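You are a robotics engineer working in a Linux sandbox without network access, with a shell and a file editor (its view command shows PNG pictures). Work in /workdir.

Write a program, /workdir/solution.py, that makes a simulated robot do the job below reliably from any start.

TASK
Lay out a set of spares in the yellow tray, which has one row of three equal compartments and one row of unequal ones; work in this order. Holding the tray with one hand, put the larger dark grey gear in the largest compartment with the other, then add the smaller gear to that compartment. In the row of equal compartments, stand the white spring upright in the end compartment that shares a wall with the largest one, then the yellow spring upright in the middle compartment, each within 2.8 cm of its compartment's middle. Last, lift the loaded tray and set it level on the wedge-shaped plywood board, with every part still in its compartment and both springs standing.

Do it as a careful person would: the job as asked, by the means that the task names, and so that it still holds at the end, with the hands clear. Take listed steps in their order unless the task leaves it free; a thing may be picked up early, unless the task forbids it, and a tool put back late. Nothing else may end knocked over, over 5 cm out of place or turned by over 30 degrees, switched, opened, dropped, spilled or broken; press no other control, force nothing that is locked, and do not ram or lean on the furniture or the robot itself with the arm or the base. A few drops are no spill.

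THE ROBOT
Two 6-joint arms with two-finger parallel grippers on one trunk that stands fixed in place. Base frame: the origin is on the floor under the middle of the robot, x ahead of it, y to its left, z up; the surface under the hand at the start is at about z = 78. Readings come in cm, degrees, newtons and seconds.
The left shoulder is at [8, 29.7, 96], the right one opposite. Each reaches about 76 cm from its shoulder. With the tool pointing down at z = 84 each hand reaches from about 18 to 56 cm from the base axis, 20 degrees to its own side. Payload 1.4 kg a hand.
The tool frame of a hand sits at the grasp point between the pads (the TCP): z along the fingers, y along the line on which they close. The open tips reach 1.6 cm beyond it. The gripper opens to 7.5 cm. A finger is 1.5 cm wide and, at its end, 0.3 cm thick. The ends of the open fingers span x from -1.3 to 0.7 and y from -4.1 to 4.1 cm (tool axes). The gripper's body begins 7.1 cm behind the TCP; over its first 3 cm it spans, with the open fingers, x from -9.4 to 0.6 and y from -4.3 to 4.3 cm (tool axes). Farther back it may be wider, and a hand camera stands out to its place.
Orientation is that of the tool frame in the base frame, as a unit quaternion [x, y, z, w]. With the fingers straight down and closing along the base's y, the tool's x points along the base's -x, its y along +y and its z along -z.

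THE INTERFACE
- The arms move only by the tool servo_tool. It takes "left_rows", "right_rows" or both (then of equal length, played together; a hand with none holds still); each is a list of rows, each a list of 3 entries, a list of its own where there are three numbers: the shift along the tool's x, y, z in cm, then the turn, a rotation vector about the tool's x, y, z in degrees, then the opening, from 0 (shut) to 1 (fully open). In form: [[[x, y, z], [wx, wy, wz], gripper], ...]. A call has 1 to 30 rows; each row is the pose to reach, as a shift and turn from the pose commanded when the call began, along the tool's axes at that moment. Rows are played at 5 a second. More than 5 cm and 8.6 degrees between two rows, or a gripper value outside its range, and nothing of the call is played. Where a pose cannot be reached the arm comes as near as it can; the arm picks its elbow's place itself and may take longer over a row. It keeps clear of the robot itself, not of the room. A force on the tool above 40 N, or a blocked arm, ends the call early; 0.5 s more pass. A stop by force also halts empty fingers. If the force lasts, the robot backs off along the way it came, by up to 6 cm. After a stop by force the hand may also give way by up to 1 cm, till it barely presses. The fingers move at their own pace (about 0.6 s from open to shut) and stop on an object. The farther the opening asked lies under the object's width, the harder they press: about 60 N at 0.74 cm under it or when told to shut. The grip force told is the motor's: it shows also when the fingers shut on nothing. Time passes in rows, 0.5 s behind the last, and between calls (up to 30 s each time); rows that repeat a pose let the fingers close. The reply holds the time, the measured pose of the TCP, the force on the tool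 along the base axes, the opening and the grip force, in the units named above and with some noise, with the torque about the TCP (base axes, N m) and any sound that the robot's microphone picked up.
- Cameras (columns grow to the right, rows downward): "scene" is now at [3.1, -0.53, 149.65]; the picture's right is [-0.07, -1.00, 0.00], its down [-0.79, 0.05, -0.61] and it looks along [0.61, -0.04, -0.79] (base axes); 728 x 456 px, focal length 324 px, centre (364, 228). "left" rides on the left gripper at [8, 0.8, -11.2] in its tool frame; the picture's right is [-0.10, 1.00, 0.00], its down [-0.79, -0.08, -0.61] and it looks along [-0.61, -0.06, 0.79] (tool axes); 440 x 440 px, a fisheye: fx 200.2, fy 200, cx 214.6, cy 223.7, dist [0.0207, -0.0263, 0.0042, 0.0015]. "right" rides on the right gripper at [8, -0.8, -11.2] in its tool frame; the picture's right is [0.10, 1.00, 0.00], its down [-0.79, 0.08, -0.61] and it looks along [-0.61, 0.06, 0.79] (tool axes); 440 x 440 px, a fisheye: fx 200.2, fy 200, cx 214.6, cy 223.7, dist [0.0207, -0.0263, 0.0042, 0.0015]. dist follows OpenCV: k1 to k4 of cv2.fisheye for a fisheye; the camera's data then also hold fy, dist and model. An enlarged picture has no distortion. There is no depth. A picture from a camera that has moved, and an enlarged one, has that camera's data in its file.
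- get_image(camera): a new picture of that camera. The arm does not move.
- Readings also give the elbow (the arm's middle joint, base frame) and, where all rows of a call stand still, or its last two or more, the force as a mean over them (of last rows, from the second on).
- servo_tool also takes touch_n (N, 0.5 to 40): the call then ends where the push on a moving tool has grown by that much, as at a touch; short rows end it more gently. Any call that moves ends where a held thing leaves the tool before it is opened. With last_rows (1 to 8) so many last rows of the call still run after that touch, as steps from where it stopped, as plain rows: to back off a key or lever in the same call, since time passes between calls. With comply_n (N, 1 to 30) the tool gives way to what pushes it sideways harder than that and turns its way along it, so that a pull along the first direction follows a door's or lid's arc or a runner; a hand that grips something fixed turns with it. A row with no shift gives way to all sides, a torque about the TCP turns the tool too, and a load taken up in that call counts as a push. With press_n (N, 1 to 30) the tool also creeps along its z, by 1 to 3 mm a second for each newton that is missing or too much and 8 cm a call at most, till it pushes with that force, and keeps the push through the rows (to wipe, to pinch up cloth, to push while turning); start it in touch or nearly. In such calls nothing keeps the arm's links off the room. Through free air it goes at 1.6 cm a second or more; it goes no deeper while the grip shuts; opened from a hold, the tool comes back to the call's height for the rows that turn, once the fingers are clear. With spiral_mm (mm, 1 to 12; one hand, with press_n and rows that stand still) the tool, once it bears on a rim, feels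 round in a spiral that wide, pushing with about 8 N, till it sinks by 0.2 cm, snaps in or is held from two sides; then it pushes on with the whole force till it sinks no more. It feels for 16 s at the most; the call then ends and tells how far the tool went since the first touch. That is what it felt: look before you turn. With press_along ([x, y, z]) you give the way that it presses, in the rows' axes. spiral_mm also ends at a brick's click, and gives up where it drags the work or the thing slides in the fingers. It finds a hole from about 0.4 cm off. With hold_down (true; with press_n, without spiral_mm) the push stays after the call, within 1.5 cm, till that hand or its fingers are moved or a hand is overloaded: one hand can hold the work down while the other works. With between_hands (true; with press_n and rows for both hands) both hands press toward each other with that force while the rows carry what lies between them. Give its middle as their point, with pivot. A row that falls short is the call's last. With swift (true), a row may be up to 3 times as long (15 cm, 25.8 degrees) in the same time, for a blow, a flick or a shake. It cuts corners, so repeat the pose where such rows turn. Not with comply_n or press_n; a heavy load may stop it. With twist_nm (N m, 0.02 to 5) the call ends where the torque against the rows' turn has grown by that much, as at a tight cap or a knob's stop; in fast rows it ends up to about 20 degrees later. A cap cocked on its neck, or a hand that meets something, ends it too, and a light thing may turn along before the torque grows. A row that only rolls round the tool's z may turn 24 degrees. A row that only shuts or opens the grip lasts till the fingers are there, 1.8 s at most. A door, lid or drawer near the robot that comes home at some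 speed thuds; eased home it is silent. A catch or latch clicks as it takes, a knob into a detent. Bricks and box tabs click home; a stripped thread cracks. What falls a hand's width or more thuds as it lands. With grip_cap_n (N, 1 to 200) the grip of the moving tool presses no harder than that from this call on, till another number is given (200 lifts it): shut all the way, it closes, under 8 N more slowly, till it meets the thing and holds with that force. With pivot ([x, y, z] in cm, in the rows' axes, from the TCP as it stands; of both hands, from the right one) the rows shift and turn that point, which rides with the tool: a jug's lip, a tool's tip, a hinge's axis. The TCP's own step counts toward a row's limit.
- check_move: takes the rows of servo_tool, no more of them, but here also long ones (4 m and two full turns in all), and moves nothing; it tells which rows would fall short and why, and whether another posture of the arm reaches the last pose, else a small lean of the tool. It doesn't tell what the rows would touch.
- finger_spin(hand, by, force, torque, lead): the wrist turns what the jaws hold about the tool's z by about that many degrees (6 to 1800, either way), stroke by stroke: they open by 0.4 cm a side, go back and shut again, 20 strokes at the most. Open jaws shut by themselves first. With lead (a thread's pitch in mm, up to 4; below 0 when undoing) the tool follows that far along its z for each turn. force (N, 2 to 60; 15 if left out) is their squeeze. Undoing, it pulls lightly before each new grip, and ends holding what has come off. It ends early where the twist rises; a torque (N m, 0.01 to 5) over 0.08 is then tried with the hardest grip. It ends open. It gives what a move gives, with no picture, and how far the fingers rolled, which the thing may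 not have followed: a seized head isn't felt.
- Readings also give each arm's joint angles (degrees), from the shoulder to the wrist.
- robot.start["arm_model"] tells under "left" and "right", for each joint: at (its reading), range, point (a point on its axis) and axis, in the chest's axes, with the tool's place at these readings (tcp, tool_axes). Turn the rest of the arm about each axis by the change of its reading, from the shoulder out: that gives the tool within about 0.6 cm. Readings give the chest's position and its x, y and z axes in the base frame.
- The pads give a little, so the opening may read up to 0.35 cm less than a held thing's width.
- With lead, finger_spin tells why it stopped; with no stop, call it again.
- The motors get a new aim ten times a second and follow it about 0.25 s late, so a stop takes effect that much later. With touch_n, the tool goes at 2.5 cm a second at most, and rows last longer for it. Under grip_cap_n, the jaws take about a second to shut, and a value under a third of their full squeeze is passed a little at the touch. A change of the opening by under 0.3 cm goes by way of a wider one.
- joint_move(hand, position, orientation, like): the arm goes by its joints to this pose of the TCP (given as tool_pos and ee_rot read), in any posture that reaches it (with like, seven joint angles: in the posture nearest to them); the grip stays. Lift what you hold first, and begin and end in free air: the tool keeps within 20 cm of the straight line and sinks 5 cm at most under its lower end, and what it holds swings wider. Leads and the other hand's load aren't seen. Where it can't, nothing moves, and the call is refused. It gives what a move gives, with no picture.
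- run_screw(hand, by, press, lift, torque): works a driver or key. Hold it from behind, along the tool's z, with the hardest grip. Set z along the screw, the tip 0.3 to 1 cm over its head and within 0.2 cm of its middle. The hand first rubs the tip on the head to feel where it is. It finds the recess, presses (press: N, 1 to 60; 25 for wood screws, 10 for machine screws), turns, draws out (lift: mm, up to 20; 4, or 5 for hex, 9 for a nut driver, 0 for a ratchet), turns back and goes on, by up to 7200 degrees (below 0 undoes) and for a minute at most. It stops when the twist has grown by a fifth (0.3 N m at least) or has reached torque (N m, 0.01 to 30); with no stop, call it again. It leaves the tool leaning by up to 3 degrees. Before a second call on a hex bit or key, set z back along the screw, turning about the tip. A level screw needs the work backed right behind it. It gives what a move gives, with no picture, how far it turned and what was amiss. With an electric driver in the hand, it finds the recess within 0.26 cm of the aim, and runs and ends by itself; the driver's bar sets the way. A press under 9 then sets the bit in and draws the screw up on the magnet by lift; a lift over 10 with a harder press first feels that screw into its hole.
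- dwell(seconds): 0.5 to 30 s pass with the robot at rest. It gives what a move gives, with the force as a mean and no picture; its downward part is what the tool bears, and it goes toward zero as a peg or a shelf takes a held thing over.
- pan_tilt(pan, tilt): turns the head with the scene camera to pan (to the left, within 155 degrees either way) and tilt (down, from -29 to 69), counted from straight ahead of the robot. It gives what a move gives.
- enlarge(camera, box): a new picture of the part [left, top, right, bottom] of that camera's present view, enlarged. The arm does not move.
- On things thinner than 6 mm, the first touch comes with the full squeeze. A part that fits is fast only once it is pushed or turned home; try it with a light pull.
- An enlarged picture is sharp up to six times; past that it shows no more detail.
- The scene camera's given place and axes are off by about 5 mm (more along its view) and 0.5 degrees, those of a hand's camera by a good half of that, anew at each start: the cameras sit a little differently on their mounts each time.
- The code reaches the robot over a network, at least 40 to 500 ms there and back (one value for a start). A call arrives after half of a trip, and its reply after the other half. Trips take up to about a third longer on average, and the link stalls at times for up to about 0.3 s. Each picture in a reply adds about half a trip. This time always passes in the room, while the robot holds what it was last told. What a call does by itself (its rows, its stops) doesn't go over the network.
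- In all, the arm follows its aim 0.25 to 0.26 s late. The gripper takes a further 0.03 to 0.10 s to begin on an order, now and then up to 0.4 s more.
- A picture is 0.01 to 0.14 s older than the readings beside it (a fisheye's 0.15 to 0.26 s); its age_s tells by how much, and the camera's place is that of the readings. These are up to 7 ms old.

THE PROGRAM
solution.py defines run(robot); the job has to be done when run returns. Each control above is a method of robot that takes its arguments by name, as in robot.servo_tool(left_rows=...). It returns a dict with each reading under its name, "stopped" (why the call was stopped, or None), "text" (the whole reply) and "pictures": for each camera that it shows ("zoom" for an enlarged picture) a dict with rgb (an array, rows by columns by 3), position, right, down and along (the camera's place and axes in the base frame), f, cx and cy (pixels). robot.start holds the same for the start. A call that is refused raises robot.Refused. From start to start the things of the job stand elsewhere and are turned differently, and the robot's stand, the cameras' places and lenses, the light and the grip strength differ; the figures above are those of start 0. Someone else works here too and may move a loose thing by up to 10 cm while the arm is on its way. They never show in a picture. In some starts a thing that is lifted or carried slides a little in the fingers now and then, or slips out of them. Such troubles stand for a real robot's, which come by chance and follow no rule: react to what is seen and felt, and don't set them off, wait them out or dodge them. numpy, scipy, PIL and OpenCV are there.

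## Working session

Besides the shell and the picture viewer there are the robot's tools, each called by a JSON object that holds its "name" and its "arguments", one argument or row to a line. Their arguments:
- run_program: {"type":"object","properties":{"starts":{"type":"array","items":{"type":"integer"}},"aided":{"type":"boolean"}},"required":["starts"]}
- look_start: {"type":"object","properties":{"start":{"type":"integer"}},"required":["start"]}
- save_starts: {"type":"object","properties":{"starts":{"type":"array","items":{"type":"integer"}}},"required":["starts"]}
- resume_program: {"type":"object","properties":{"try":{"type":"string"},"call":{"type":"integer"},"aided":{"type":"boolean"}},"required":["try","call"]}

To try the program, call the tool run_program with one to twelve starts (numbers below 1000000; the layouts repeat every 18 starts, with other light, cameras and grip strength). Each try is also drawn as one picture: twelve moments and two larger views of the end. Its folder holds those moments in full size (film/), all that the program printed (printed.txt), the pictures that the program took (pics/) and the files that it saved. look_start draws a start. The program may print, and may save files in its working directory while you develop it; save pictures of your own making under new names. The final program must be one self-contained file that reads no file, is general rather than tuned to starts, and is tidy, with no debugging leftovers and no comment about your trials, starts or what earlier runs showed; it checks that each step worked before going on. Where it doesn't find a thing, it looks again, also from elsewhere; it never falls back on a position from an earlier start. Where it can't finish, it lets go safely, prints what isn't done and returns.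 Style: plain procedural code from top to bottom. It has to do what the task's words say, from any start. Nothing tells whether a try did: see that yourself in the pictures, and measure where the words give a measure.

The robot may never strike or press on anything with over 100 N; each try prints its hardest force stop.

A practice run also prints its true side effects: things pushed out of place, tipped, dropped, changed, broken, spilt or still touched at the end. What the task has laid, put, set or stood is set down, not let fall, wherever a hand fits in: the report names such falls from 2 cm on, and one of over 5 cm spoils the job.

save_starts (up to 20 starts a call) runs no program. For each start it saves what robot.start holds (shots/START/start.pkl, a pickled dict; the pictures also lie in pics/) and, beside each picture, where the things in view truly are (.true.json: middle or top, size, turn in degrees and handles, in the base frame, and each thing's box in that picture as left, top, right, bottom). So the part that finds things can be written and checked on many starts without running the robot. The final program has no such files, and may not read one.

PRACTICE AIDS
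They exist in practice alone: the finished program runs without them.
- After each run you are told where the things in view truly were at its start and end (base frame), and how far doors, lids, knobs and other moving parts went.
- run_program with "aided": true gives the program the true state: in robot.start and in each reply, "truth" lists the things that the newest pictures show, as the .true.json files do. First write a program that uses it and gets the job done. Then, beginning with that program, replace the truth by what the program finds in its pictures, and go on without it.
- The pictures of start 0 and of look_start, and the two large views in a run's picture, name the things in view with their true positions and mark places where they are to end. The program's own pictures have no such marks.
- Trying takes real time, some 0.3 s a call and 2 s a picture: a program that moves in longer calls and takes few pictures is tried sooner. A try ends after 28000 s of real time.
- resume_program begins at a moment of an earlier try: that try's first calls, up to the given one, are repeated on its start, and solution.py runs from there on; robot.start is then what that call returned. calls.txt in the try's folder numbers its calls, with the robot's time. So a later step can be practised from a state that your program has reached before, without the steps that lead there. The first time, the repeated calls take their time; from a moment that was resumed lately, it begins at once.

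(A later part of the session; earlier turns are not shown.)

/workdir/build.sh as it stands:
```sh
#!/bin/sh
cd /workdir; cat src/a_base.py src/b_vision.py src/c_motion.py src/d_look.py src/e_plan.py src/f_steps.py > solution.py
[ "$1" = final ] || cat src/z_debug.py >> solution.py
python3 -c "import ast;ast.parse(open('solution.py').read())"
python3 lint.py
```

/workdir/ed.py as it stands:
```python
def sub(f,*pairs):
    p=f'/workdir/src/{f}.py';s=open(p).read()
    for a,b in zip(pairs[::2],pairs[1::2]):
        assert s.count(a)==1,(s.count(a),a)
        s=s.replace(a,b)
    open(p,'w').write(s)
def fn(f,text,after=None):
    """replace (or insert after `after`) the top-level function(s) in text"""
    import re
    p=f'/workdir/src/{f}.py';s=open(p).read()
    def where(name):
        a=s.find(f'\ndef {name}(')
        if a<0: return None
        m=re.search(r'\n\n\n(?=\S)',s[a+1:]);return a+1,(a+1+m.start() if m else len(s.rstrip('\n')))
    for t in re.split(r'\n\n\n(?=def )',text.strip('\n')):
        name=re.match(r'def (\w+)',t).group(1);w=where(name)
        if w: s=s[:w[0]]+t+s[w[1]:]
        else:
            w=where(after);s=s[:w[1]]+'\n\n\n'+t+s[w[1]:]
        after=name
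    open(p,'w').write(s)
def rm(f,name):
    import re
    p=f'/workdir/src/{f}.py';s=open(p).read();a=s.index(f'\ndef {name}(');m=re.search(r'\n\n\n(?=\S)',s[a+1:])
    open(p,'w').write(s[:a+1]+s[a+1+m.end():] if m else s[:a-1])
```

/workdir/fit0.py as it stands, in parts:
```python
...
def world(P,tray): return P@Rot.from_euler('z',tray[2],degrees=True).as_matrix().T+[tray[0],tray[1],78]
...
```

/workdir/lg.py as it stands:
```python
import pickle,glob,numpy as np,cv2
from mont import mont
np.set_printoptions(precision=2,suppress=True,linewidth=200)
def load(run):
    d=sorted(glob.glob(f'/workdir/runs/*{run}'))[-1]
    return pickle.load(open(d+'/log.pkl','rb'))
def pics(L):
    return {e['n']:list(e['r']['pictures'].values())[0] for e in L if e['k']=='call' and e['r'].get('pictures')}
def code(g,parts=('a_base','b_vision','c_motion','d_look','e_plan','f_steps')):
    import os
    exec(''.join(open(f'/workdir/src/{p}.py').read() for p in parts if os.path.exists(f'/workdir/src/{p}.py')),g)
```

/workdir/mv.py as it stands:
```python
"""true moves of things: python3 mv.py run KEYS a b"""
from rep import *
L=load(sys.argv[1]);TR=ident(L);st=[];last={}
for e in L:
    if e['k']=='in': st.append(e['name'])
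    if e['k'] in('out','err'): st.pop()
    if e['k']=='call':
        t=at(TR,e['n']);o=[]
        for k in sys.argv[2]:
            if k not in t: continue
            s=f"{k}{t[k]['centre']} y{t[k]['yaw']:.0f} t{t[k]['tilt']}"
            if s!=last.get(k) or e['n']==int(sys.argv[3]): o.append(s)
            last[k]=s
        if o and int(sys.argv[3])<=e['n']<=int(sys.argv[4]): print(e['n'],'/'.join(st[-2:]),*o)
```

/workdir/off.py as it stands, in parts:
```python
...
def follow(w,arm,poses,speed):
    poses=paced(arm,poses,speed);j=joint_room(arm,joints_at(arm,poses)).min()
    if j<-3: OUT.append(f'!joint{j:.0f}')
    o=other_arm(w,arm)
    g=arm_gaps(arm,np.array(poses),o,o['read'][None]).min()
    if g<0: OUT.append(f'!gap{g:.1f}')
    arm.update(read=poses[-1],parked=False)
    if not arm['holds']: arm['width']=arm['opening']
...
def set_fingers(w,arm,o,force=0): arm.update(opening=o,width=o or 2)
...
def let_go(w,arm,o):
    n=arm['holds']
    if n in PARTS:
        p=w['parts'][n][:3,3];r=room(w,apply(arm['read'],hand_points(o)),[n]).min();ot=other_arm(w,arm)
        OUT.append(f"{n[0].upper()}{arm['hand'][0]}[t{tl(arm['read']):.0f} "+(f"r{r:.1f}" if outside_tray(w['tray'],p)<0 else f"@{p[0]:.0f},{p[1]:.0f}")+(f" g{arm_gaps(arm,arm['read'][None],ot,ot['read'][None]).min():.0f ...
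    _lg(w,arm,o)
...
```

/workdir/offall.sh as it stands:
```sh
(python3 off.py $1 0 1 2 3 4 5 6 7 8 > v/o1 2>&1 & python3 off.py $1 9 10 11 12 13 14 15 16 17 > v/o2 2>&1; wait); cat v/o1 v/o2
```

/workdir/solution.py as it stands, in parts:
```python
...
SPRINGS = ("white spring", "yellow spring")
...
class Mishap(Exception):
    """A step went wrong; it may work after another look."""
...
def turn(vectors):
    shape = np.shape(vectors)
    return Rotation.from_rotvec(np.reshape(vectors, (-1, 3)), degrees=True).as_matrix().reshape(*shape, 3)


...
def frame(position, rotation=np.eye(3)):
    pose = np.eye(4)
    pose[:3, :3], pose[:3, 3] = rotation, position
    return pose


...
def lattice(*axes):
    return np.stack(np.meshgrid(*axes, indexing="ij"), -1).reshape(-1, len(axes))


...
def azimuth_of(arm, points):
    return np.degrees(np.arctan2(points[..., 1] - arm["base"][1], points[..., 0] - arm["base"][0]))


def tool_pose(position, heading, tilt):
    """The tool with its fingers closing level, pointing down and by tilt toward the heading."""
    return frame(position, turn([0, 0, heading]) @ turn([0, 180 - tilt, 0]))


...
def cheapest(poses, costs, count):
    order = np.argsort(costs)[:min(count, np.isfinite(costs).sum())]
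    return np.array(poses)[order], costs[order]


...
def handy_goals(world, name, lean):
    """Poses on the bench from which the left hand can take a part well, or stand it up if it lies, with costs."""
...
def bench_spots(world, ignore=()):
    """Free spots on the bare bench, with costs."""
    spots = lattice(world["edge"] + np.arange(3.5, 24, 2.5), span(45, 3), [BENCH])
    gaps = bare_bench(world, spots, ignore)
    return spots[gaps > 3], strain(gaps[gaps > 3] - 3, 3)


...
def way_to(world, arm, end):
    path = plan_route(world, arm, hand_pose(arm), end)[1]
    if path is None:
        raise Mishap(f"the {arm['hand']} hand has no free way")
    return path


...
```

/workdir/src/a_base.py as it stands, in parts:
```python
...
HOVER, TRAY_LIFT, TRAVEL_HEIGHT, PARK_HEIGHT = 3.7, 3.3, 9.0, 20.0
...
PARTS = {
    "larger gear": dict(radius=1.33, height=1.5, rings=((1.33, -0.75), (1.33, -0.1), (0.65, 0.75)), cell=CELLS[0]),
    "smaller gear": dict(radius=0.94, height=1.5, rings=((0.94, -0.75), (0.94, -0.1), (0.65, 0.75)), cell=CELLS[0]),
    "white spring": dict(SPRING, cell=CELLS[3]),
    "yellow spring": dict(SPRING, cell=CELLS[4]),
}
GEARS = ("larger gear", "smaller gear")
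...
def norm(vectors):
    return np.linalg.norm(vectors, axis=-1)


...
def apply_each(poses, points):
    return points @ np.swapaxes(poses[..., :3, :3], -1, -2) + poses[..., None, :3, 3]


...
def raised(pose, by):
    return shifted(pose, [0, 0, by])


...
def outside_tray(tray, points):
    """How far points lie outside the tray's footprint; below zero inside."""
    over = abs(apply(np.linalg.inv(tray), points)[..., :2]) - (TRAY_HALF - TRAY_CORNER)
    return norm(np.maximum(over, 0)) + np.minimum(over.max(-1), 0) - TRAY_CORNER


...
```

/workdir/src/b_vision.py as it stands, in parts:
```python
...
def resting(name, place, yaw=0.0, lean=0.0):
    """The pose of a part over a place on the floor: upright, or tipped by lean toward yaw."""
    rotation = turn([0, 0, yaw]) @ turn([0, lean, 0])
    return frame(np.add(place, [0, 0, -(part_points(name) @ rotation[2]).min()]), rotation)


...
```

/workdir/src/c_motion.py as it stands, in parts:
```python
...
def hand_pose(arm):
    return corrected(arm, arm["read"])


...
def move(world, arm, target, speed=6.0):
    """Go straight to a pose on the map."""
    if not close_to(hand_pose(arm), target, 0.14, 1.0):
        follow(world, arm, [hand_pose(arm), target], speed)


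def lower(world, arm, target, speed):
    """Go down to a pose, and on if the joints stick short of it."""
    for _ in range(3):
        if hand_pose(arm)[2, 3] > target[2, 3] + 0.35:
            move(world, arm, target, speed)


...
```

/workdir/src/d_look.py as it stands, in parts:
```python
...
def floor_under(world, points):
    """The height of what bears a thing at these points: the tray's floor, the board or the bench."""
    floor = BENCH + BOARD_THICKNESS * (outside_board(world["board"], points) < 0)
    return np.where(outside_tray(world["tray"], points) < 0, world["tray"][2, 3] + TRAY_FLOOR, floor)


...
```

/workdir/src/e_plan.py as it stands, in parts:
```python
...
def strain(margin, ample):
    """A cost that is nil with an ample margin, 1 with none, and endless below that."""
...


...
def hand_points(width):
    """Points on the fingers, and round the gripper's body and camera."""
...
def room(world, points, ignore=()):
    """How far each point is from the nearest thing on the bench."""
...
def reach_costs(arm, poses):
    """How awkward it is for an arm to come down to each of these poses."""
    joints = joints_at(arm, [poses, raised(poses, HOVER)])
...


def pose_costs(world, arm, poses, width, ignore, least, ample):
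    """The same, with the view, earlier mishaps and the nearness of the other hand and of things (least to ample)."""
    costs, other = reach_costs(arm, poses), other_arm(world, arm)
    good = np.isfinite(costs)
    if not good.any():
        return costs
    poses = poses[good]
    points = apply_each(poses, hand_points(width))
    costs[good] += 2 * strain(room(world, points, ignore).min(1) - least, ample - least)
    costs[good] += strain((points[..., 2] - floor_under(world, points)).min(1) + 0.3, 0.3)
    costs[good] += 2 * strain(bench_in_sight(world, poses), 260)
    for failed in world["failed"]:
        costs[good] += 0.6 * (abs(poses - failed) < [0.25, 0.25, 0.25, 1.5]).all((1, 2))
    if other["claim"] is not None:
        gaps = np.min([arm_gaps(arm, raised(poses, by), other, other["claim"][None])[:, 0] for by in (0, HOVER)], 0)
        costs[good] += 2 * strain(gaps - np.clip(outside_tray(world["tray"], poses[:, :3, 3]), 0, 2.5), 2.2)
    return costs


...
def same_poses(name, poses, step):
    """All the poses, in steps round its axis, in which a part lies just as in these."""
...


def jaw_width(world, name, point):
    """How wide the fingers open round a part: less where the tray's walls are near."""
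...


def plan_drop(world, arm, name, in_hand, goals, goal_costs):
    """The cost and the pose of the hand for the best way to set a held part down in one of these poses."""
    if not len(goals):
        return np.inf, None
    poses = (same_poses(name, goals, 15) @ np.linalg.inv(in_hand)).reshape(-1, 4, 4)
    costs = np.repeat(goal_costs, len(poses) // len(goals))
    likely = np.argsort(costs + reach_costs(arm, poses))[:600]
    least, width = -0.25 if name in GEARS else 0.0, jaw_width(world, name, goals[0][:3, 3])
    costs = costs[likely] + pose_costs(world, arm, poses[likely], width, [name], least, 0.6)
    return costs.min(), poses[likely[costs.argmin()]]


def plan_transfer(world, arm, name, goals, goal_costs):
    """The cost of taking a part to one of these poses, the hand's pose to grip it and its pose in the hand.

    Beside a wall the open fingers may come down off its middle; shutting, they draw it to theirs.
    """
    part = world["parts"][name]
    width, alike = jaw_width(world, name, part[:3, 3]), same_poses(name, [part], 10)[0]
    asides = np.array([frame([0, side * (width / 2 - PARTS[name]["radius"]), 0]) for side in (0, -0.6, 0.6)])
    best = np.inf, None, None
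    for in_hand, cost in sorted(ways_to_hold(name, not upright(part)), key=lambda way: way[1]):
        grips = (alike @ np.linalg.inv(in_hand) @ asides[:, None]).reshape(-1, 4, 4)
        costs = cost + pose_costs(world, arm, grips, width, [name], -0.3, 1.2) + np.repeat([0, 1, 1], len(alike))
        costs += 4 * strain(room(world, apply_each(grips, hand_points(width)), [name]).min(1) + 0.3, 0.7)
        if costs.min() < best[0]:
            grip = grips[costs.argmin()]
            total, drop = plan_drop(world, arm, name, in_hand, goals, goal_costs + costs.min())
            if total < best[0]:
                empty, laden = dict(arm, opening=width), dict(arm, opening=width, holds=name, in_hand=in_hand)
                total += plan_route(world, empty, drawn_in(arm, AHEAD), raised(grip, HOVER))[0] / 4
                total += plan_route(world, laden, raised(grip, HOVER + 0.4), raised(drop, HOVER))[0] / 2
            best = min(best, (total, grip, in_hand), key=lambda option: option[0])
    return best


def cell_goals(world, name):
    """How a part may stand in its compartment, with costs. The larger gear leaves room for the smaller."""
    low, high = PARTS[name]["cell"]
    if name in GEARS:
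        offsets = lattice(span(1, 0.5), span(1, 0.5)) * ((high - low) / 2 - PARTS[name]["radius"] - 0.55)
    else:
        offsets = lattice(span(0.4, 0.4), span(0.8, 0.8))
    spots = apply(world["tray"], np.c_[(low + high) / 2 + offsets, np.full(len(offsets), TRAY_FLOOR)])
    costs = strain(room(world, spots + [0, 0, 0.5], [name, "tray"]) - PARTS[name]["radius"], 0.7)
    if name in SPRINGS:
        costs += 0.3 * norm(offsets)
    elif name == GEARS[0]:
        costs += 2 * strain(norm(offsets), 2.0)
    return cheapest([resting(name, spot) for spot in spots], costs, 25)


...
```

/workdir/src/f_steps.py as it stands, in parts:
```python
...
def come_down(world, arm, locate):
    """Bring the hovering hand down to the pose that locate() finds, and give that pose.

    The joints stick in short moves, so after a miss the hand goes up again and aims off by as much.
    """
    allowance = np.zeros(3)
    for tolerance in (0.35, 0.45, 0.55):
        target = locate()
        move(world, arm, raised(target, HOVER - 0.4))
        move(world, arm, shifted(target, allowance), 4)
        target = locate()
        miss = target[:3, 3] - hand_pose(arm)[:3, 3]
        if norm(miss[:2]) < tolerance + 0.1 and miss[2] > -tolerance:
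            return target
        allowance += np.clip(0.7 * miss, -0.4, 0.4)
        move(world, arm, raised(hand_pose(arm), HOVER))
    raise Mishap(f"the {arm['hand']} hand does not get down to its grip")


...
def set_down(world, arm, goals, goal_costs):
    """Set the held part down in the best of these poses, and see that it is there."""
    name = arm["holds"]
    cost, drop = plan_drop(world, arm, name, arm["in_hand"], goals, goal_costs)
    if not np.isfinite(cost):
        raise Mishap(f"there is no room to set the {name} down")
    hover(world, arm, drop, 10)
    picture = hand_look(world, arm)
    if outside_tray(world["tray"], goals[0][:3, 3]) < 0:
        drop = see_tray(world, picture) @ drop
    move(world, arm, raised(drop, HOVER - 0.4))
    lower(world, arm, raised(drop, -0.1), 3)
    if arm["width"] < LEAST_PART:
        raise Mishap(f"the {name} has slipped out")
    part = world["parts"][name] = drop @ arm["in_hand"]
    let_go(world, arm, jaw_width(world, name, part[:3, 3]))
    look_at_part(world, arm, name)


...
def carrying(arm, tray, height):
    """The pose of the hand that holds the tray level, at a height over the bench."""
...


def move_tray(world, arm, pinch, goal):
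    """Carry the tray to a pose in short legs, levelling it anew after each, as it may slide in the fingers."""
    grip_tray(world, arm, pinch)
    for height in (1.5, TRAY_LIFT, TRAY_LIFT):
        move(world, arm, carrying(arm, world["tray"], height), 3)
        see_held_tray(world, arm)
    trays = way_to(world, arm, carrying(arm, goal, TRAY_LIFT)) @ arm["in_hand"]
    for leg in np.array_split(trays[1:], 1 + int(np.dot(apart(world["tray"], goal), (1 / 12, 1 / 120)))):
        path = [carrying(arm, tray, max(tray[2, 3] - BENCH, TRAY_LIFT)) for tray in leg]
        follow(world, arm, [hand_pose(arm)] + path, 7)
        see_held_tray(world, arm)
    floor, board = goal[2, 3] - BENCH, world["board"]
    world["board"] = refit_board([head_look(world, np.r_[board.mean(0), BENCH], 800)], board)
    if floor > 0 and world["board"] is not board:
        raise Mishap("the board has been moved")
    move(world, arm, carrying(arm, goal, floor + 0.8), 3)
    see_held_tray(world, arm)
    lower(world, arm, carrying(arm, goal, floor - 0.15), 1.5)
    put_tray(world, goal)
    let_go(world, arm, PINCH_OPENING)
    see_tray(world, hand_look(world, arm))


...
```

```bash
cd /workdir && python3 mv.py 016_start15 T 70 92; python3 - <<'E'
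from ed import *
rm('c_motion','lower')
sub('f_steps','''    move(world, arm, raised(drop, HOVER - 0.4))
    lower(world, arm, raised(drop, -0.1), 3)
''','''    come_down(world, arm, lambda: raised(drop, -0.1))
''','''    lower(world, arm, carrying(arm, goal, floor - 0.15), 1.5)
''','''    for _ in range(3):
        if (hand_pose(arm) @ arm["in_hand"])[2, 3] > goal[2, 3] + 0.2:
            move(world, arm, carrying(arm, goal, floor - 0.15), 1.5)
''','''    part = world["parts"][name] = drop @ arm["in_hand"]
''','''    part = drop @ arm["in_hand"]
    world["parts"][name] = resting(name, np.r_[part[:2, 3], floor_under(world, part[:3, 3])]) if name in GEARS else part
''','does not get down to its grip','does not get down to its place')
sub('e_plan','''        costs += 4 * strain(room(world, apply_each(grips, hand_points(width)), [name]).min(1) + 0.3, 0.7)
''','','''    costs[good] += 2 * strain(room(world, points, ignore).min(1) - least, ample - least)
''','''    nearest = room(world, points, ignore).min(1)
    costs[good] += 2 * strain(nearest - least, ample - least) + 12 * np.maximum(0.4 - nearest, 0) ** 2
''','''    costs = strain(room(world, spots + [0, 0, 0.5], [name, "tray"]) - PARTS[name]["radius"], 0.7)
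''','''    costs = 3 * strain(room(world, spots + [0, 0, 0.5], [name, "tray"]) - PARTS[name]["radius"], 1.6)
''','costs += 2 * strain(norm(offsets), 2.0)','costs += 3 * strain(abs(offsets[:, 0]), 2.0)')
fn('e_plan','''def plan_drop(world, arm, name, in_hand, goals, goal_costs):
    """The cost and the pose of the hand for the best way to set a held part down in one of these poses.

    In the tray a gear may touch down on its rim first, so that the fingers stand steeper between the walls.
    """
    if not len(goals):
        return np.inf, None
    point = goals[0][:3, 3]
    leans = np.array((0, 10, 20) if name in GEARS and outside_tray(world["tray"], point) < 0 else (0,))
    landings = np.array([resting(name, [0, 0, -PARTS[name]["height"] / 2], 0, lean) for lean in leans])
    poses = same_poses(name, goals, 15)[:, :, None] @ landings @ np.linalg.inv(in_hand)
    costs = np.broadcast_to(goal_costs[:, None, None] + (leans / 30) ** 2, poses.shape[:3]).ravel()
    poses = poses.reshape(-1, 4, 4)
    likely = np.argsort(costs + reach_costs(arm, poses))[:900]
    least = -0.25 if name in GEARS else 0.0
    costs = costs[likely] + pose_costs(world, arm, poses[likely], jaw_width(world, name, point), [name], least, 0.7)
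    return costs.min(), poses[likely[costs.argmin()]]
''')
E
./build.sh; sed -i 's|+(f" g{arm_gaps|+(f" d{norm(p-w['"'"'parts'"'"'][GEARS[0]][:3,3])-2.27:.1f}" if n==GEARS[1] else "")+(f" g{arm_gaps|' off.py; time sh offall.sh 0
```

```text
70 pick_up/move T[53.6, 4.4, 79.5] y139 t0
82 hover/travel T[53.0, -4.4, 79.5] y139 t0
0  Tl(49,4,120;5,-0,t8) Ll[t15 r0.5 g2] Sl[t35 r0.4 d2.0 g2] Wl[t15 r0.6] Yl[t15 r0.6] Tr(42,-21,150;-5,-2,t31) 6s
1  Tr(60,4,100;-3,4,t31) Lr[t20 @43,9] Ll[t35 r0.4 g3] Sl[t30 r0.2 d0.6 g4] Wl[t25 r0.6] Yl[t30 r0.7] Tr(52,-47,20;-8,4,t31) 3s
2  Tr(48,-4,100;5,0,t20) Lr[t30 @48,12] Ll[t15 r0.2 g2] Sl[t40 r0.4 d2.0 g2] Wl[t10 r0.7] Yl[t25 r0.7] Tr(57,-43,110;-5,-2,t31) 4s
3  Tr(48,-4,140;5,-0,t8) Lr[t35 @56,6] Ll[t15 r0.4 g2] Sl[t35 r0.3 d2.0 g2] Wl[t15 r0.8] Yl[t20 r0.8] Tr(55,-46,80;-5,-2,t31) 5s
4  Tl(48,8,120;0,-3,t8) Ll[t15 @43,21] Ll[t15 r0.5 g2] Sl[t35 r0.4 d2.0 g2] Wl[t25 r0.7] Yl[t15 r0.6] Tr(48,-24,80;-5,-2,t31) 8s
5  Tl(50,0,100;-3,4,t20) Lr[t35 @48,15] Ll[t15 r0.2 g2] Sl[t40 r0.4 d2.0 g2] Wl[t15 r0.7] Yl[t15 r0.7] Tr(57,-35,80;-5,-3,t20) 4s
6  Tl(49,12,100;0,-3,t8) Ll[t15 @38,24] Ll[t20 r0.2 g2] Sl[t40 r0.4 d2.0 g1] Wl[t15 r0.6] Yl[t15 r0.7] Tr(50,-14,130;-8,4,t20) 7s
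7  Tl(46,8,160;-5,-4,t20) Ll[t20 @46,24] Ll[t15 r0.2 g2] Sl[t35 r0.3 d2.0 g1] Wl[t15 r0.8] Yl[t15 r0.8] Tr(43,-31,150;-5,6,t20) 10s
8  Tl(49,4,120;5,-0,t8) Ll[t20 r0.5 g3] Sl[t35 r0.4 d2.0 g2] Wl[t15 r0.6] Yl[t15 r0.6] Tr(43,-21,130;-5,-2,t31) 5s
9  Tl(46,-4,120;6,-0,t20) Lr[t35 @56,6] Ll[t15 r0.5 g2] Sl[t35 r0.4 d2.0 g2] Wl[t15 r0.7] Yl[t15 r0.7] Tr(55,-27,70;-5,-3,t20) 6s
10  Ll[t15 @40,21] Ll[t15 r0.2 g2] Sl[t0 r0.6 d2.0 g2] Wl[t10 r0.5] Yl[t10 r0.7] Tr(51,-13,60;-6,6,t20) 7s
11  Tl(46,12,40;-3,-6,t20) Ll[t15 @43,27] Ll[t5 r0.3 g2] Sl[t30 r0.5 d2.0 g2] Wl[t15 r0.6] Yl[t15 r0.6] Tr(50,-29,10;-3,-6,t31) 11s
12  Tr(46,0,100;-8,-3,t8) Lr[t25 @40,15] Ll[t15 r0.2 g2] Sl[t35 r0.3 d2.0 g1] Wl[t15 r0.7] Yl[t15 r0.7] Tr(46,-36,100;-5,-3,t20) 8s
13  Tl(46,0,120;6,-0,t31) Lr[t25 @38,12] Ll[t15 r0.5 g2] Sl[t35 r0.4 d2.0 g2] Wl[t15 r0.7] Yl[t15 r0.7] Tr(56,-31,100;-5,-3,t20) 8s
14  Tl(40,4,100;-3,3,t8) Ll[t20 @53,6] Ll[t20 r0.2 g2] Sl[t40 r0.3 d2.0 g3] Wl[t15 r0.7] Yl[t25 r0.7] Tr(44,-33,130;-5,-3,t8) 8s
15  Tr(46,0,140;6,-0,t20) Lr[t40 @56,9] Ll[t15 r0.4 g2] Sl[t35 r0.3 d2.0 g2] Wl[t15 r0.8] Yl[t25 r0.8] Tr(58,-38,90;-5,-2,t31) 9s
16  Lr[t25 @38,15] Ll[t15 r0.2 g2] Sl[t40 r0.4 d2.0 g2] Wl[t15 r0.7] Yl[t10 r0.8] Tr(52,-34,110;-5,-3,t20) 10s
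17  Tl(46,8,120;0,-3,t8) Ll[t30 @56,18] Ll[t15 r0.5 g2] Sl[t35 r0.4 d2.0 g2] Wl[t10 r0.7] Yl[t15 r0.6] Tr(47,-26,120;-5,-2,t31) 7s
real	1m13.050s
user	1m57.062s
sys	0m1.354s
```

```bash
cd /workdir && python3 - <<'E'
from ed import *
fn('e_plan','''def handy_goals(world, name, lean):
    """Poses on the bench from which the left hand can take a part well, or stand it up if it lies, with costs."""
    left = world["left"]
    spots, costs = bench_spots(world, [name])
    azimuths = azimuth_of(left, spots)
    angles = [(0, 45)] if lean else lattice((-30, 0, 30), (15, 30))
    grips = np.array([tool_pose(spot + [0, 0, 2], azimuth + by, tilt)
                      for spot, azimuth in zip(spots, azimuths) for by, tilt in angles])
    alone = dict(world, right=dict(world["right"], claim=None))
    taking = np.minimum(pose_costs(world, left, grips, 4.5, [name], 0.5, 1.5),
                        pose_costs(alone, left, grips, 4.5, [name], 0.5, 1.5) + 1.5)
    costs += 2 * taking.reshape(len(spots), -1).min(1) + norm(spots - world["parts"][name][:3, 3]) / 40
    return cheapest([resting(name, spot, azimuth, lean) for spot, azimuth in zip(spots, azimuths)], costs, len(spots))
''')
E
cat > src/z_fault.py <<'E'

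# ---- fault injection (practice only)
_F = {}
_travel, _run2 = travel, run
def travel(world, arm, end, speed=14.0):
    n = arm["holds"]
    if n in _F and outside_tray(world["tray"], end[:3, 3]) < 0:
        share, lean = _F.pop(n)
        path = way_to(world, arm, end); path = path[:max(2, int(3 + share * 17))].copy()
        path[-1] = path[-1] @ frame([0, 0, 0], turn(lean))
        follow(world, arm, path, speed); set_fingers(world, arm, arm["width"] + 0.8); set_fingers(world, arm, 0, 20)
        arm["holds"] = None
        raise Mishap(f"the {n} was dropped on purpose at {share:.1f}")
    return _travel(world, arm, end, speed)
def run(robot):
    rng = np.random.default_rng(int(robot.start["pictures"]["scene"]["rgb"].sum()))
    for n in [GEARS[rng.integers(2)], *SPRINGS]:
        _F[n] = (rng.uniform(0.7, 0.95) if n in GEARS else rng.uniform(0, 1)), np.r_[rng.normal(0, 12, 2), 0]
    _run2(robot)
E
sed -i 's|^python3 -c "import ast|[ "$1" = fault ] \&\& cat src/z_fault.py >> solution.py\n&|' build.sh; ./build.sh fault; python3 off.py 100 16; python3 off.py 101 6 15
```

```text
16 w[54. 22.]123 Wl[t10 @56,21] Wl[t-40 r-0.0] Yl[t10 r0.8] Tr(52,-34,110;-5,-3,t20) 11s
6 w[49. 42.]-36 (p0.2) Wl[t0 @48,36] Wl[t-40 r0.1] Yl[t15 r0.7] Tr(50,-14,130;-8,4,t20) 10s
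15 y[61. 28.]175 (p0.2) Yl[t20 @56,21] Yl[t-40 r0.0] Tr(58,-38,90;-5,-2,t31) 8s
```

{"name": "run_program", "arguments": {
  "starts": [24,25,26,27,28,29],
  "aided": true
}}

```text
start 24: the program ran to its end; ended at 669 s after 290 calls; force stops 0; side effects: spring tipped; picture: runs/017_start24/film.png
truly, at the start (base frame, cm): pinion gear middle [37.8, 6.1, 78.7], turned -97.0 degrees; parts tray middle [45.3, 26.1, 79.5], turned 28.0 degrees; parts tray large compartment top [50.3, 25.1, 78.2], turned 28.0 degrees; pinion gear middle [38.2, 53.6, 78.7], turned 40.0 degrees; shock spring middle [55.6, 44.8, 80.2], turned 2.0 degrees; parts tray top [45.3, 26.1, 78.4], turned 28.0 degrees; shock spring middle [49.6, 44.3, 80.2], turned 171.0 degrees; plywood offcut middle [50.3, -13.4, 78.4], turned -154.0 degrees; insulating tape middle [46.0, 57.9, 78.9], turned -90.0 degrees; hex driver middle [75.3, -37.0, 79.2], turned -2.0 degrees; hex driver middle [75.0, -40.2, 79.2], turned 1.0 degrees; hex driver middle [74.7, -43.4, 79.2], turned 4.0 degrees; wheel wrench middle [71.0, -51.0, 79.3], turned -6.0 degrees; rear left wheel nut middle [75.0, -12.6, 88.0], turned -90.0 degrees; rear left wheel middle [77.2, -12.6, 88.0], turned -90.0 degrees; rear left tyre warmer middle [77.2, -12.6, 87.9], turned -90.0 degrees
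truly, at the end (base frame, cm): pinion gear middle [49.2, -7.1, 79.9], turned -12.0 degrees; parts tray middle [49.5, -13.3, 80.3], turned 129.0 degrees; parts tray large compartment top [49.5, -8.2, 79.0], turned 129.0 degrees; pinion gear middle [50.2, -9.2, 80.1], turned 162.0 degrees; shock spring middle [43.3, -11.0, 81.4], turned -92.0 degrees; parts tray top [49.5, -13.3, 79.2], turned 129.0 degrees; shock spring middle [47.5, -15.5, 81.4], turned -16.0 degrees; plywood offcut middle [50.3, -13.4, 78.4], turned -154.0 degrees; insulating tape middle [46.0, 57.9, 78.9], turned -90.0 degrees; marker pen middle [42.0, -83.0, 78.9], turned -70.0 degrees
truly, parts that move: front left steering knuckle turns from -18 (shut) to 18 (open) degrees: 0 at the start, 0 to 0 on the way, 0 at the end; motor fan rotor turns from 0 (shut) to 360 (open) degrees: 0 at the start, 0 to 0 on the way, 0 at the end; front left body pad turns from -12 (shut) to 12 (open) degrees: -0 at the start, -0 to -0 on the way, -0 at the end; front left wheel hub turns from 0 (shut) to 360 (open) degrees: -0 at the start, -0 to -0 on the way, -0 at the end; rear left wheel hub turns from 0 (shut) to 360 (open) degrees: 0 at the start, 0 to 0 on the way, 0 at the end; rear left body pad turns from -12 (shut) to 12 (open) degrees: -0 at the start, -0 to -0 on the way, -0 at the end
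Looking again, as the larger gear is not where it should be.
Looking again, as the smaller gear was dropped on purpose at 0.9.
Looking again, as the white spring was dropped on purpose at 0.5.
Looking again, as the yellow spring was dropped on purpose at 0.5.
Done: the loaded tray stands on the board.

start 25: the program ran to its end; ended at 556 s after 311 calls; force stops 0; side effects: none; picture: runs/017_start25/film.png
truly, at the start (base frame, cm): pinion gear middle [46.6, -2.3, 78.7], turned -65.0 degrees; parts tray middle [57.5, 0.9, 79.5], turned -80.0 degrees; parts tray large compartment top [55.0, -3.5, 78.2], turned -80.0 degrees; pinion gear middle [52.6, 23.3, 78.7], turned -171.0 degrees; shock spring middle [52.5, 34.5, 80.2], turned 178.0 degrees; parts tray top [57.5, 0.9, 78.4], turned -80.0 degrees; shock spring middle [49.7, 18.1, 80.2], turned -29.0 degrees; plywood offcut middle [42.7, -29.9, 78.4], turned -137.0 degrees; insulating tape middle [46.0, 42.3, 78.9], turned -90.0 degrees
truly, at the end (base frame, cm): pinion gear middle [36.6, 3.2, 79.1], turned -146.0 degrees; parts tray middle [32.0, 1.3, 79.5], turned 76.0 degrees; parts tray large compartment top [36.1, 4.2, 78.2], turned 76.0 degrees; pinion gear middle [35.2, 1.7, 79.3], turned -43.0 degrees; shock spring middle [38.2, 5.9, 80.6], turned 76.0 degrees; parts tray top [32.0, 1.3, 78.4], turned 76.0 degrees; shock spring middle [49.7, 18.1, 80.2], turned -29.0 degrees; plywood offcut middle [42.7, -29.9, 78.4], turned -137.0 degrees; insulating tape middle [46.0, 42.3, 78.9], turned -90.0 degrees; marker pen middle [42.0, -88.0, 78.9], turned -70.0 degrees
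truly, parts that move: front left steering knuckle turns from -18 (shut) to 18 (open) degrees: 0 at the start, 0 to 0 on the way, 0 at the end; motor fan rotor turns from 0 (shut) to 360 (open) degrees: 0 at the start, 0 to 0 on the way, 0 at the end; front left wheel hub turns from 0 (shut) to 360 (open) degrees: -0 at the start, -0 to -0 on the way, -0 at the end; rear left body pad turns from -12 (shut) to 12 (open) degrees: -0 at the start, -0 to -0 on the way, -0 at the end; rear left wheel hub turns from 0 (shut) to 360 (open) degrees: 0 at the start, 0 to 0 on the way, 0 at the end; front left body pad turns from -12 (shut) to 12 (open) degrees: -0 at the start, -0 to -0 on the way, -0 at the end
Looking again, as the smaller gear was dropped on purpose at 0.8.
Looking again, as the white spring was dropped on purpose at 0.9.
Looking again, as the tray is not where it should be.
Looking again, as the white spring does not lie as it seemed to.
Looking again, as the white spring does not lie as it seemed to.
Looking again, as the tray is not where it should be.
Looking again, as the tray is not in sight.
Looking again, as the tray is not in sight.
Looking again, as the tray is not in sight.
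Looking again, as the tray is not in sight.
Looking again, as the tray is not in sight.
Not done: the white spring is not in its place; the yellow spring is not in its place; the tray is not on the board

start 26: the program ran to its end; ended at 706 s after 368 calls; force stops 0; side effects: spring tipped; wheel wrench was pushed out of place; pinion gear was let fall 3 cm into its place; picture: runs/017_start26/film.png
truly, at the start (base frame, cm): pinion gear middle [37.4, -0.7, 78.7], turned 151.0 degrees; parts tray middle [51.2, 10.2, 79.5], turned -153.0 degrees; parts tray large compartment top [46.3, 11.2, 78.2], turned -153.0 degrees; pinion gear middle [44.8, 27.1, 78.7], turned 115.0 degrees; shock spring middle [45.4, 31.5, 80.2], turned 16.0 degrees; parts tray top [51.2, 10.2, 78.4], turned -153.0 degrees; shock spring middle [39.4, 41.8, 80.2], turned -63.0 degrees; plywood offcut middle [43.3, -20.2, 78.4], turned -135.0 degrees; insulating tape middle [46.0, 47.2, 78.9], turned -90.0 degrees
truly, at the end (base frame, cm): pinion gear middle [43.1, -14.3, 80.1], turned -7.0 degrees; parts tray middle [42.8, -20.5, 80.3], turned 131.0 degrees; parts tray large compartment top [42.7, -15.4, 79.0], turned 131.0 degrees; pinion gear middle [40.9, -13.5, 79.9], turned 127.0 degrees; shock spring middle [36.8, -18.7, 81.4], turned -4.0 degrees; parts tray top [42.8, -20.5, 79.2], turned 131.0 degrees; shock spring middle [40.1, -22.7, 81.4], turned 115.0 degrees; plywood offcut middle [43.3, -20.2, 78.4], turned -135.0 degrees; insulating tape middle [46.0, 47.2, 78.9], turned -90.0 degrees; marker pen middle [42.0, -88.0, 78.9], turned -70.0 degrees
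truly, parts that move: front left steering knuckle turns from -18 (shut) to 18 (open) degrees: 0 at the start, 0 to 0 on the way, 0 at the end; motor fan rotor turns from 0 (shut) to 360 (open) degrees: 0 at the start, 0 to 0 on the way, 0 at the end; rear left wheel hub turns from 0 (shut) to 360 (open) degrees: 0 at the start, 0 to 0 on the way, 0 at the end; front left body pad turns from -12 (shut) to 12 (open) degrees: -0 at the start, -0 to -0 on the way, -0 at the end; front left wheel hub turns from 0 (shut) to 360 (open) degrees: -0 at the start, -0 to -0 on the way, -0 at the end; rear left body pad turns from -12 (shut) to 12 (open) degrees: -0 at the start, -0 to -0 on the way, -0 at the end; left battery strap turns from 0 (shut) to 100 (open) degrees: -0 at the start, -0 to -0 on the way, -0 at the end
Looking again, as the larger gear was dropped on purpose at 0.9.
Looking again, as the fingers missed the larger gear.
Looking again, as the white spring was dropped on purpose at 0.6.
Looking again, as the yellow spring was dropped on purpose at 0.2.
Done: the loaded tray stands on the board.

start 27: the program ran to its end; ended at 611 s after 380 calls; force stops 1, the hardest at 41 N; side effects: spring tipped; spring on the floor; pinion on the floor; spring was dropped, not set down; parts tray was dropped, not set down; parts tray was let fall 73 cm into its place; picture: runs/017_start27/film.png
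truly, at the start (base frame, cm): pinion gear middle [63.2, -12.6, 78.7], turned 128.0 degrees; parts tray middle [57.3, 7.1, 79.5], turned 154.0 degrees; parts tray large compartment top [55.2, 11.7, 78.2], turned 154.0 degrees; pinion gear middle [57.8, 22.7, 78.7], turned 109.0 degrees; shock spring middle [53.8, 32.3, 80.2], turned 122.0 degrees; parts tray top [57.3, 7.1, 78.4], turned 154.0 degrees; shock spring middle [43.7, 10.6, 80.2], turned -140.0 degrees; plywood offcut middle [55.5, -27.7, 78.4], turned 119.0 degrees; insulating tape middle [56.0, 39.4, 78.9], turned -90.0 degrees
truly, at the end (base frame, cm): pinion gear middle [230.7, 93.9, 1.0], turned 40.0 degrees; parts tray middle [27.9, -17.7, 1.5], turned 160.0 degrees; pinion gear middle [-2.5, -20.4, 5.5], turned 41.0 degrees; shock spring middle [20.4, -55.0, 1.0], turned -152.0 degrees; shock spring middle [43.7, 10.6, 80.2], turned -140.0 degrees; plywood offcut middle [53.9, -30.7, 78.4], turned 130.0 degrees
truly, parts that move: rear left body pad turns from -12 (shut) to 12 (open) degrees: -0 at the start, -0 to -0 on the way, -0 at the end; front left wheel hub turns from 0 (shut) to 360 (open) degrees: -0 at the start, -0 to -0 on the way, -0 at the end; front left steering knuckle turns from -18 (shut) to 18 (open) degrees: 0 at the start, 0 to 0 on the way, 0 at the end; motor fan rotor turns from 0 (shut) to 360 (open) degrees: 0 at the start, 0 to 0 on the way, 0 at the end; rear left wheel hub turns from 0 (shut) to 360 (open) degrees: 0 at the start, 0 to 0 on the way, 0 at the end; left battery strap turns from 0 (shut) to 100 (open) degrees: -0 at the start, -0 to -0 on the way, -0 at the end
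Looking again, as the larger gear was dropped on purpose at 0.8.
Looking again, as the white spring was dropped on purpose at 1.0.
Looking again, as the fingers missed the white spring.
Looking again, as the left hand does not get down to its place.
Looking again, as the left hand does not get down to its place.
Looking again, as the left hand does not get down to its place.
Looking again, as the left hand does not get down to its place.
Looking again, as the right hand does not get down to its place.
Looking again, as the tray is not in sight.
Looking again, as the tray is not in sight.
Looking again, as the tray is not in sight.
Not done: the white spring is not in its place; the yellow spring is not in its place; the tray is not on the board

start 28: the program ran to its end; ended at 607 s after 339 calls; force stops 0; side effects: spring tipped; picture: runs/017_start28/film.png
truly, at the start (base frame, cm): pinion gear middle [34.6, 0.8, 78.7], turned -52.0 degrees; parts tray middle [49.5, 8.8, 79.5], turned 70.0 degrees; parts tray large compartment top [53.9, 11.3, 78.2], turned 70.0 degrees; pinion gear middle [56.0, 52.2, 78.7], turned -161.0 degrees; shock spring middle [44.3, 33.4, 80.2], turned 63.0 degrees; parts tray top [49.5, 8.8, 78.4], turned 70.0 degrees; shock spring middle [38.2, 33.5, 80.2], turned -30.0 degrees; plywood offcut middle [50.4, -12.9, 78.4], turned -70.0 degrees; insulating tape middle [46.0, 57.8, 78.9], turned -90.0 degrees
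truly, at the end (base frame, cm): pinion gear middle [56.8, -17.8, 79.9], turned -55.0 degrees; parts tray middle [51.4, -18.1, 80.3], turned 59.0 degrees; parts tray large compartment top [56.1, -16.3, 79.0], turned 59.0 degrees; pinion gear middle [55.9, -13.1, 80.1], turned 52.0 degrees; shock spring middle [52.1, -11.2, 81.4], turned 81.0 degrees; parts tray top [51.4, -18.1, 79.2], turned 59.0 degrees; shock spring middle [48.7, -16.4, 81.4], turned 85.0 degrees; plywood offcut middle [51.6, -17.3, 78.4], turned -73.0 degrees; insulating tape middle [46.0, 57.8, 78.9], turned -90.0 degrees; marker pen middle [42.0, -83.0, 78.9], turned -70.0 degrees
truly, parts that move: motor fan rotor turns from 0 (shut) to 360 (open) degrees: 0 at the start, 0 to 0 on the way, 0 at the end; rear left body pad turns from -12 (shut) to 12 (open) degrees: -0 at the start, -0 to -0 on the way, -0 at the end; front left steering knuckle turns from -18 (shut) to 18 (open) degrees: 0 at the start, 0 to 0 on the way, 0 at the end; front left wheel hub turns from 0 (shut) to 360 (open) degrees: -0 at the start, -0 to -0 on the way, -0 at the end; front left body pad turns from -12 (shut) to 12 (open) degrees: -0 at the start, -0 to -0 on the way, -0 at the end; rear left wheel hub turns from 0 (shut) to 360 (open) degrees: 0 at the start, 0 to 0 on the way, 0 at the end; left battery strap turns from 0 (shut) to 100 (open) degrees: -0 at the start, -0 to -0 on the way, -0 at the end
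Looking again, as the smaller gear was dropped on purpose at 0.8.
Looking again, as the white spring was dropped on purpose at 0.6.
Looking again, as the right hand does not get down to its place.
Looking again, as the left hand does not get down to its place.
Looking again, as the yellow spring was dropped on purpose at 0.8.
Done: the loaded tray stands on the board.

start 29: the program ran to its end; ended at 476 s after 259 calls; force stops 0; side effects: none; picture: runs/017_start29/film.png
truly, at the start (base frame, cm): pinion gear middle [39.7, -4.1, 78.7], turned -92.0 degrees; parts tray middle [59.0, 5.0, 79.5], turned -46.0 degrees; parts tray large compartment top [59.4, 0.0, 78.2], turned -46.0 degrees; shock spring middle [54.7, 32.4, 80.2], turned 20.0 degrees; parts tray top [59.0, 5.0, 78.4], turned -46.0 degrees; shock spring middle [53.1, 28.2, 80.2], turned -140.0 degrees; plywood offcut middle [49.6, -28.1, 78.4], turned -119.0 degrees; insulating tape middle [51.0, 42.4, 78.9], turned -90.0 degrees
truly, at the end (base frame, cm): pinion gear middle [53.3, -31.8, 79.9], turned -130.0 degrees; parts tray middle [49.1, -28.5, 80.3], turned 20.0 degrees; parts tray large compartment top [53.9, -30.2, 79.0], turned 20.0 degrees; pinion gear middle [55.5, -27.6, 79.9], turned -83.0 degrees; shock spring middle [52.8, -23.8, 81.4], turned -131.0 degrees; parts tray top [49.1, -28.5, 79.2], turned 20.0 degrees; shock spring middle [48.1, -25.6, 81.4], turned 170.0 degrees; plywood offcut middle [49.6, -28.1, 78.4], turned -119.0 degrees
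truly, parts that move: front left steering knuckle turns from -18 (shut) to 18 (open) degrees: 0 at the start, 0 to 0 on the way, 0 at the end; motor fan rotor turns from 0 (shut) to 360 (open) degrees: 0 at the start, 0 to 0 on the way, 0 at the end; front left wheel hub turns from 0 (shut) to 360 (open) degrees: -0 at the start, -0 to -0 on the way, -0 at the end; rear left wheel hub turns from 0 (shut) to 360 (open) degrees: 0 at the start, 0 to 0 on the way, 0 at the end; front left body pad turns from -12 (shut) to 12 (open) degrees: -0 at the start, -0 to -0 on the way, -0 at the end
Looking again, as the tray is not where it should be.
Looking again, as the smaller gear was dropped on purpose at 0.9.
Looking again, as the white spring was dropped on purpose at 0.2.
Looking again, as the yellow spring was dropped on purpose at 0.8.
Done: the loaded tray stands on the board.
```

```bash
cd /workdir && python3 rep.py 017 | sed 's/Looking again//; s/was dropped on purpose/DROP/g'
```

```text
24 | Tl@21 92 87 w0.12 90 86 85 85 90 90 90 92 Ll@47 0 !50:the larger gear is not where it should be') | Ll@58 94 93 w2.57 > 71 Hr@76 86 88 w0.22 75 Ll@88 77 75 w2.57 > 82 90 Sl@106 96 76 w1.74 > w0.00 !121:the smaller gear DROP at 0.9') | Hr@135 88 88 w0.22 76 Sl@143 59 59 w2.01 > 88 67 Wl@167 93 71 w2.26 > w0.00 !184:the white spring DROP at 0.5') | Wl@192 73 43 w2.29 > 88 98 Yl@214 100 100 w2.29 > w0.00 !226:the yellow spring DROP at 0.5') | Yl@232 82 48 w2.26 > 81 89 Tr@252 81 80 w0.22 69 59 70 60 62 73 71 53 96 |
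   => L(5.0,-3.7) S(2.7,-3.1,t116) a(5.7,3.4,t180) b(-0.5,2.9) T(0.7,-0.4,z2.3,t0)
25 | Tl@20 100 94 100 93 w0.10 96 88 93 91 89 94 83 91 Lr@52 90 82 w2.55 > 96 Hr@76 103 noreg noreg 88 w0.23 noreg noreg 55 Ll@87 70 78 71 78 w2.58 > 73 94 Sl@112 95 92 w1.77 > w0.00 !124:the smaller gear DROP at 0.8') | Hr@139 98 90 w0.23 67 Sl@147 76 46 w1.93 > 83 63 Wl@169 94 86 w2.12 > w0.00 !184:the white spring DROP at 0.9') | Wl@190 47 0 46 31 w2.40 > 0 48 48 !210:the tray is not where it should be') > !221:the left hand does not get down to its place') | Wl@230 92 !234:the white spring does not lie as it seemed to') | Wl@242 97 !246:the white spring does not lie as it seemed to') | Wl@254 74 42 w2.30 > 0 55 38 !268:the tray is not where it should be') > 69 | !289:the tray is not in sight') | !294:the tray is not in sight') | !299:the tray is not in sight') | !304:the tray is not in sight') | !309:the tray is not in sight')
   => L(3.0,-4.0) S(1.2,-3.0,t90) a(6.0,-4.9) b(20.6,-13.1) T(-13.5,-30.1,z1.5,t0)
26 | Tl@22 81 65 72 69 83 67 w0.10 74 74 74 74 74 74 74 80 Hr@58 101 90 w0.21 74 Ll@70 98 noreg noreg 89 w2.55 > w0.00 !85:the larger gear DROP at 0.9') | Lr@99 66 49 w0.00 !108:the fingers missed the larger gear') | 24 24 0 0 0 0 0 22 22 0 0 0 0 0 1 91 91 0 6 0 0 0 0 Hr@131 101 90 w0.21 74 Sl@140 97 63 w1.78 > 60 65 Wl@162 92 95 w2.03 > w0.00 !177:the white spring DROP at 0.6') | 30 30 0 0 0 0 0 22 22 0 0 0 0 0 0 0 87 87 0 6 0 0 0 Wl@202 63 44 w2.27 > 90 Wl@226 86 84 w1.99 > 94 100 Yl@246 99 76 w2.27 > w0.00 !260:the yellow spring DROP at 0.2') | 28 28 0 0 0 0 0 14 0 22 22 0 0 0 0 0 0 85 85 0 1 0 0 0 0 46 46 0 Yl@283 56 38 w2.27 > 100 Yl@306 100 84 w1.99 > 79 69 Tr@328 92 81 w0.24 69 70 69 66 68 69 62 57 85 |
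   => L(4.5,-4.3,t136) S(6.5,-3.2) a(5.3,3.3) b(0.1,3.5,t180) T(0.6,-0.1,z2.3,t0)
27 | Tl@22 88 69 w0.14 79 67 79 79 78 65 86 Lr@47 92 86 w2.58 > 97 Hr@71 100 95 w0.24 74 Ll@80 74 66 73 77 w2.57 > w0.00 !100:the larger gear DROP at 0.8') | Hr@114 103 93 w0.22 74 Sl@122 93 90 w1.75 > 84 41 Wl@144 95 87 95 95 96 95 w2.01 > w2.01 !173:the white spring DROP at 1.0') | Wl@181 77 50 75 79 w0.29 !199:the fingers missed the white spring') | Wl@207 66 50 49 55 46 46 !230:the left hand does not get down to its place') | Wl@238 77 71 76 65 55 67 !261:the left hand does not get down to its place') | Wl@269 78 64 54 72 77 71 !292:the left hand does not get down to its place') | Wl@300 66 65 67 66 66 70 !323:the left hand does not get down to its place') | Wr@331 31 0 w2.64 > !355:the right hand does not get down to its place') > !360:the right hand was stopped: stopped in row 5 (right hand): the force on the tool passed its limit at 4 | !368:the tray is not in sight') | !373:the tray is not in sight') | !378:the tray is not in sight')
   => L(-152.4,-174.2,t137) S(27.6,12.9,t90) a(-5.7,37.6,t90) b(-5.2,-32.0) T(26.7,11.6,z-76.5,t0)
28 | Ll@22 94 94 w2.56 > 72 Hr@42 100 92 w0.22 49 Ll@54 90 93 w2.53 > 74 87 Sl@72 95 94 w1.79 > w0.00 !84:the smaller gear DROP at 0.8') | Hr@98 93 85 w0.22 49 Sl@106 90 86 w1.92 > 77 50 Wl@131 98 98 w2.02 > w0.00 !146:the white spring DROP at 0.6') | Wr@154 71 77 77 70 75 66 !177:the right hand does not get down to its place') | Wl@185 61 48 w2.27 > 101 short@201 short@202 short@205 short@208 !209:the left hand does not get down to its place') > !209:the left hand has no free way') | Yl@220 100 100 w2.27 > w0.00 !233:the yellow spring DROP at 0.8') | Yl@241 64 58 w2.27 > 100 Yr@265 100 100 100 98 w2.27 > 75 68 Tr@295 101 noreg noreg 95 w0.10 noreg noreg 98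 noreg noreg 81 noreg 89 noreg noreg 99 99 97 97 103 |
   => L(3.0,-4.5) S(6.6,-1.3,t90) a(6.3,3.0,t180) b(0.1,3.2) T(0.7,-0.4,z2.3,t0)
29 | Tl@22 35 53 74 !28:the tray is not where it should be') | Tl@36 71 66 w0.13 68 68 69 68 68 65 67 70 Ll@61 94 91 w2.59 > 84 Hr@78 99 93 w0.23 66 Ll@90 88 77 w2.57 > 71 90 Sl@108 86 86 w1.79 > w0.00 !120:the smaller gear DROP at 0.9') | Wl@134 95 87 w2.02 > w0.00 !147:the white spring DROP at 0.2') | Wl@155 95 81 w2.02 > 72 100 Yl@177 100 100 w2.26 > w0.00 !189:the yellow spring DROP at 0.8') | Yl@195 82 46 w2.28 > 68 84 Tr@219 98 96 w0.23 71 57 69 71 67 71 72 67 66 91 |
   => L(2.8,-4.5) S(6.3,-1.3) a(5.1,3.2) b(0.1,3.1) T(0.6,-0.2,z2.3,t0)
```

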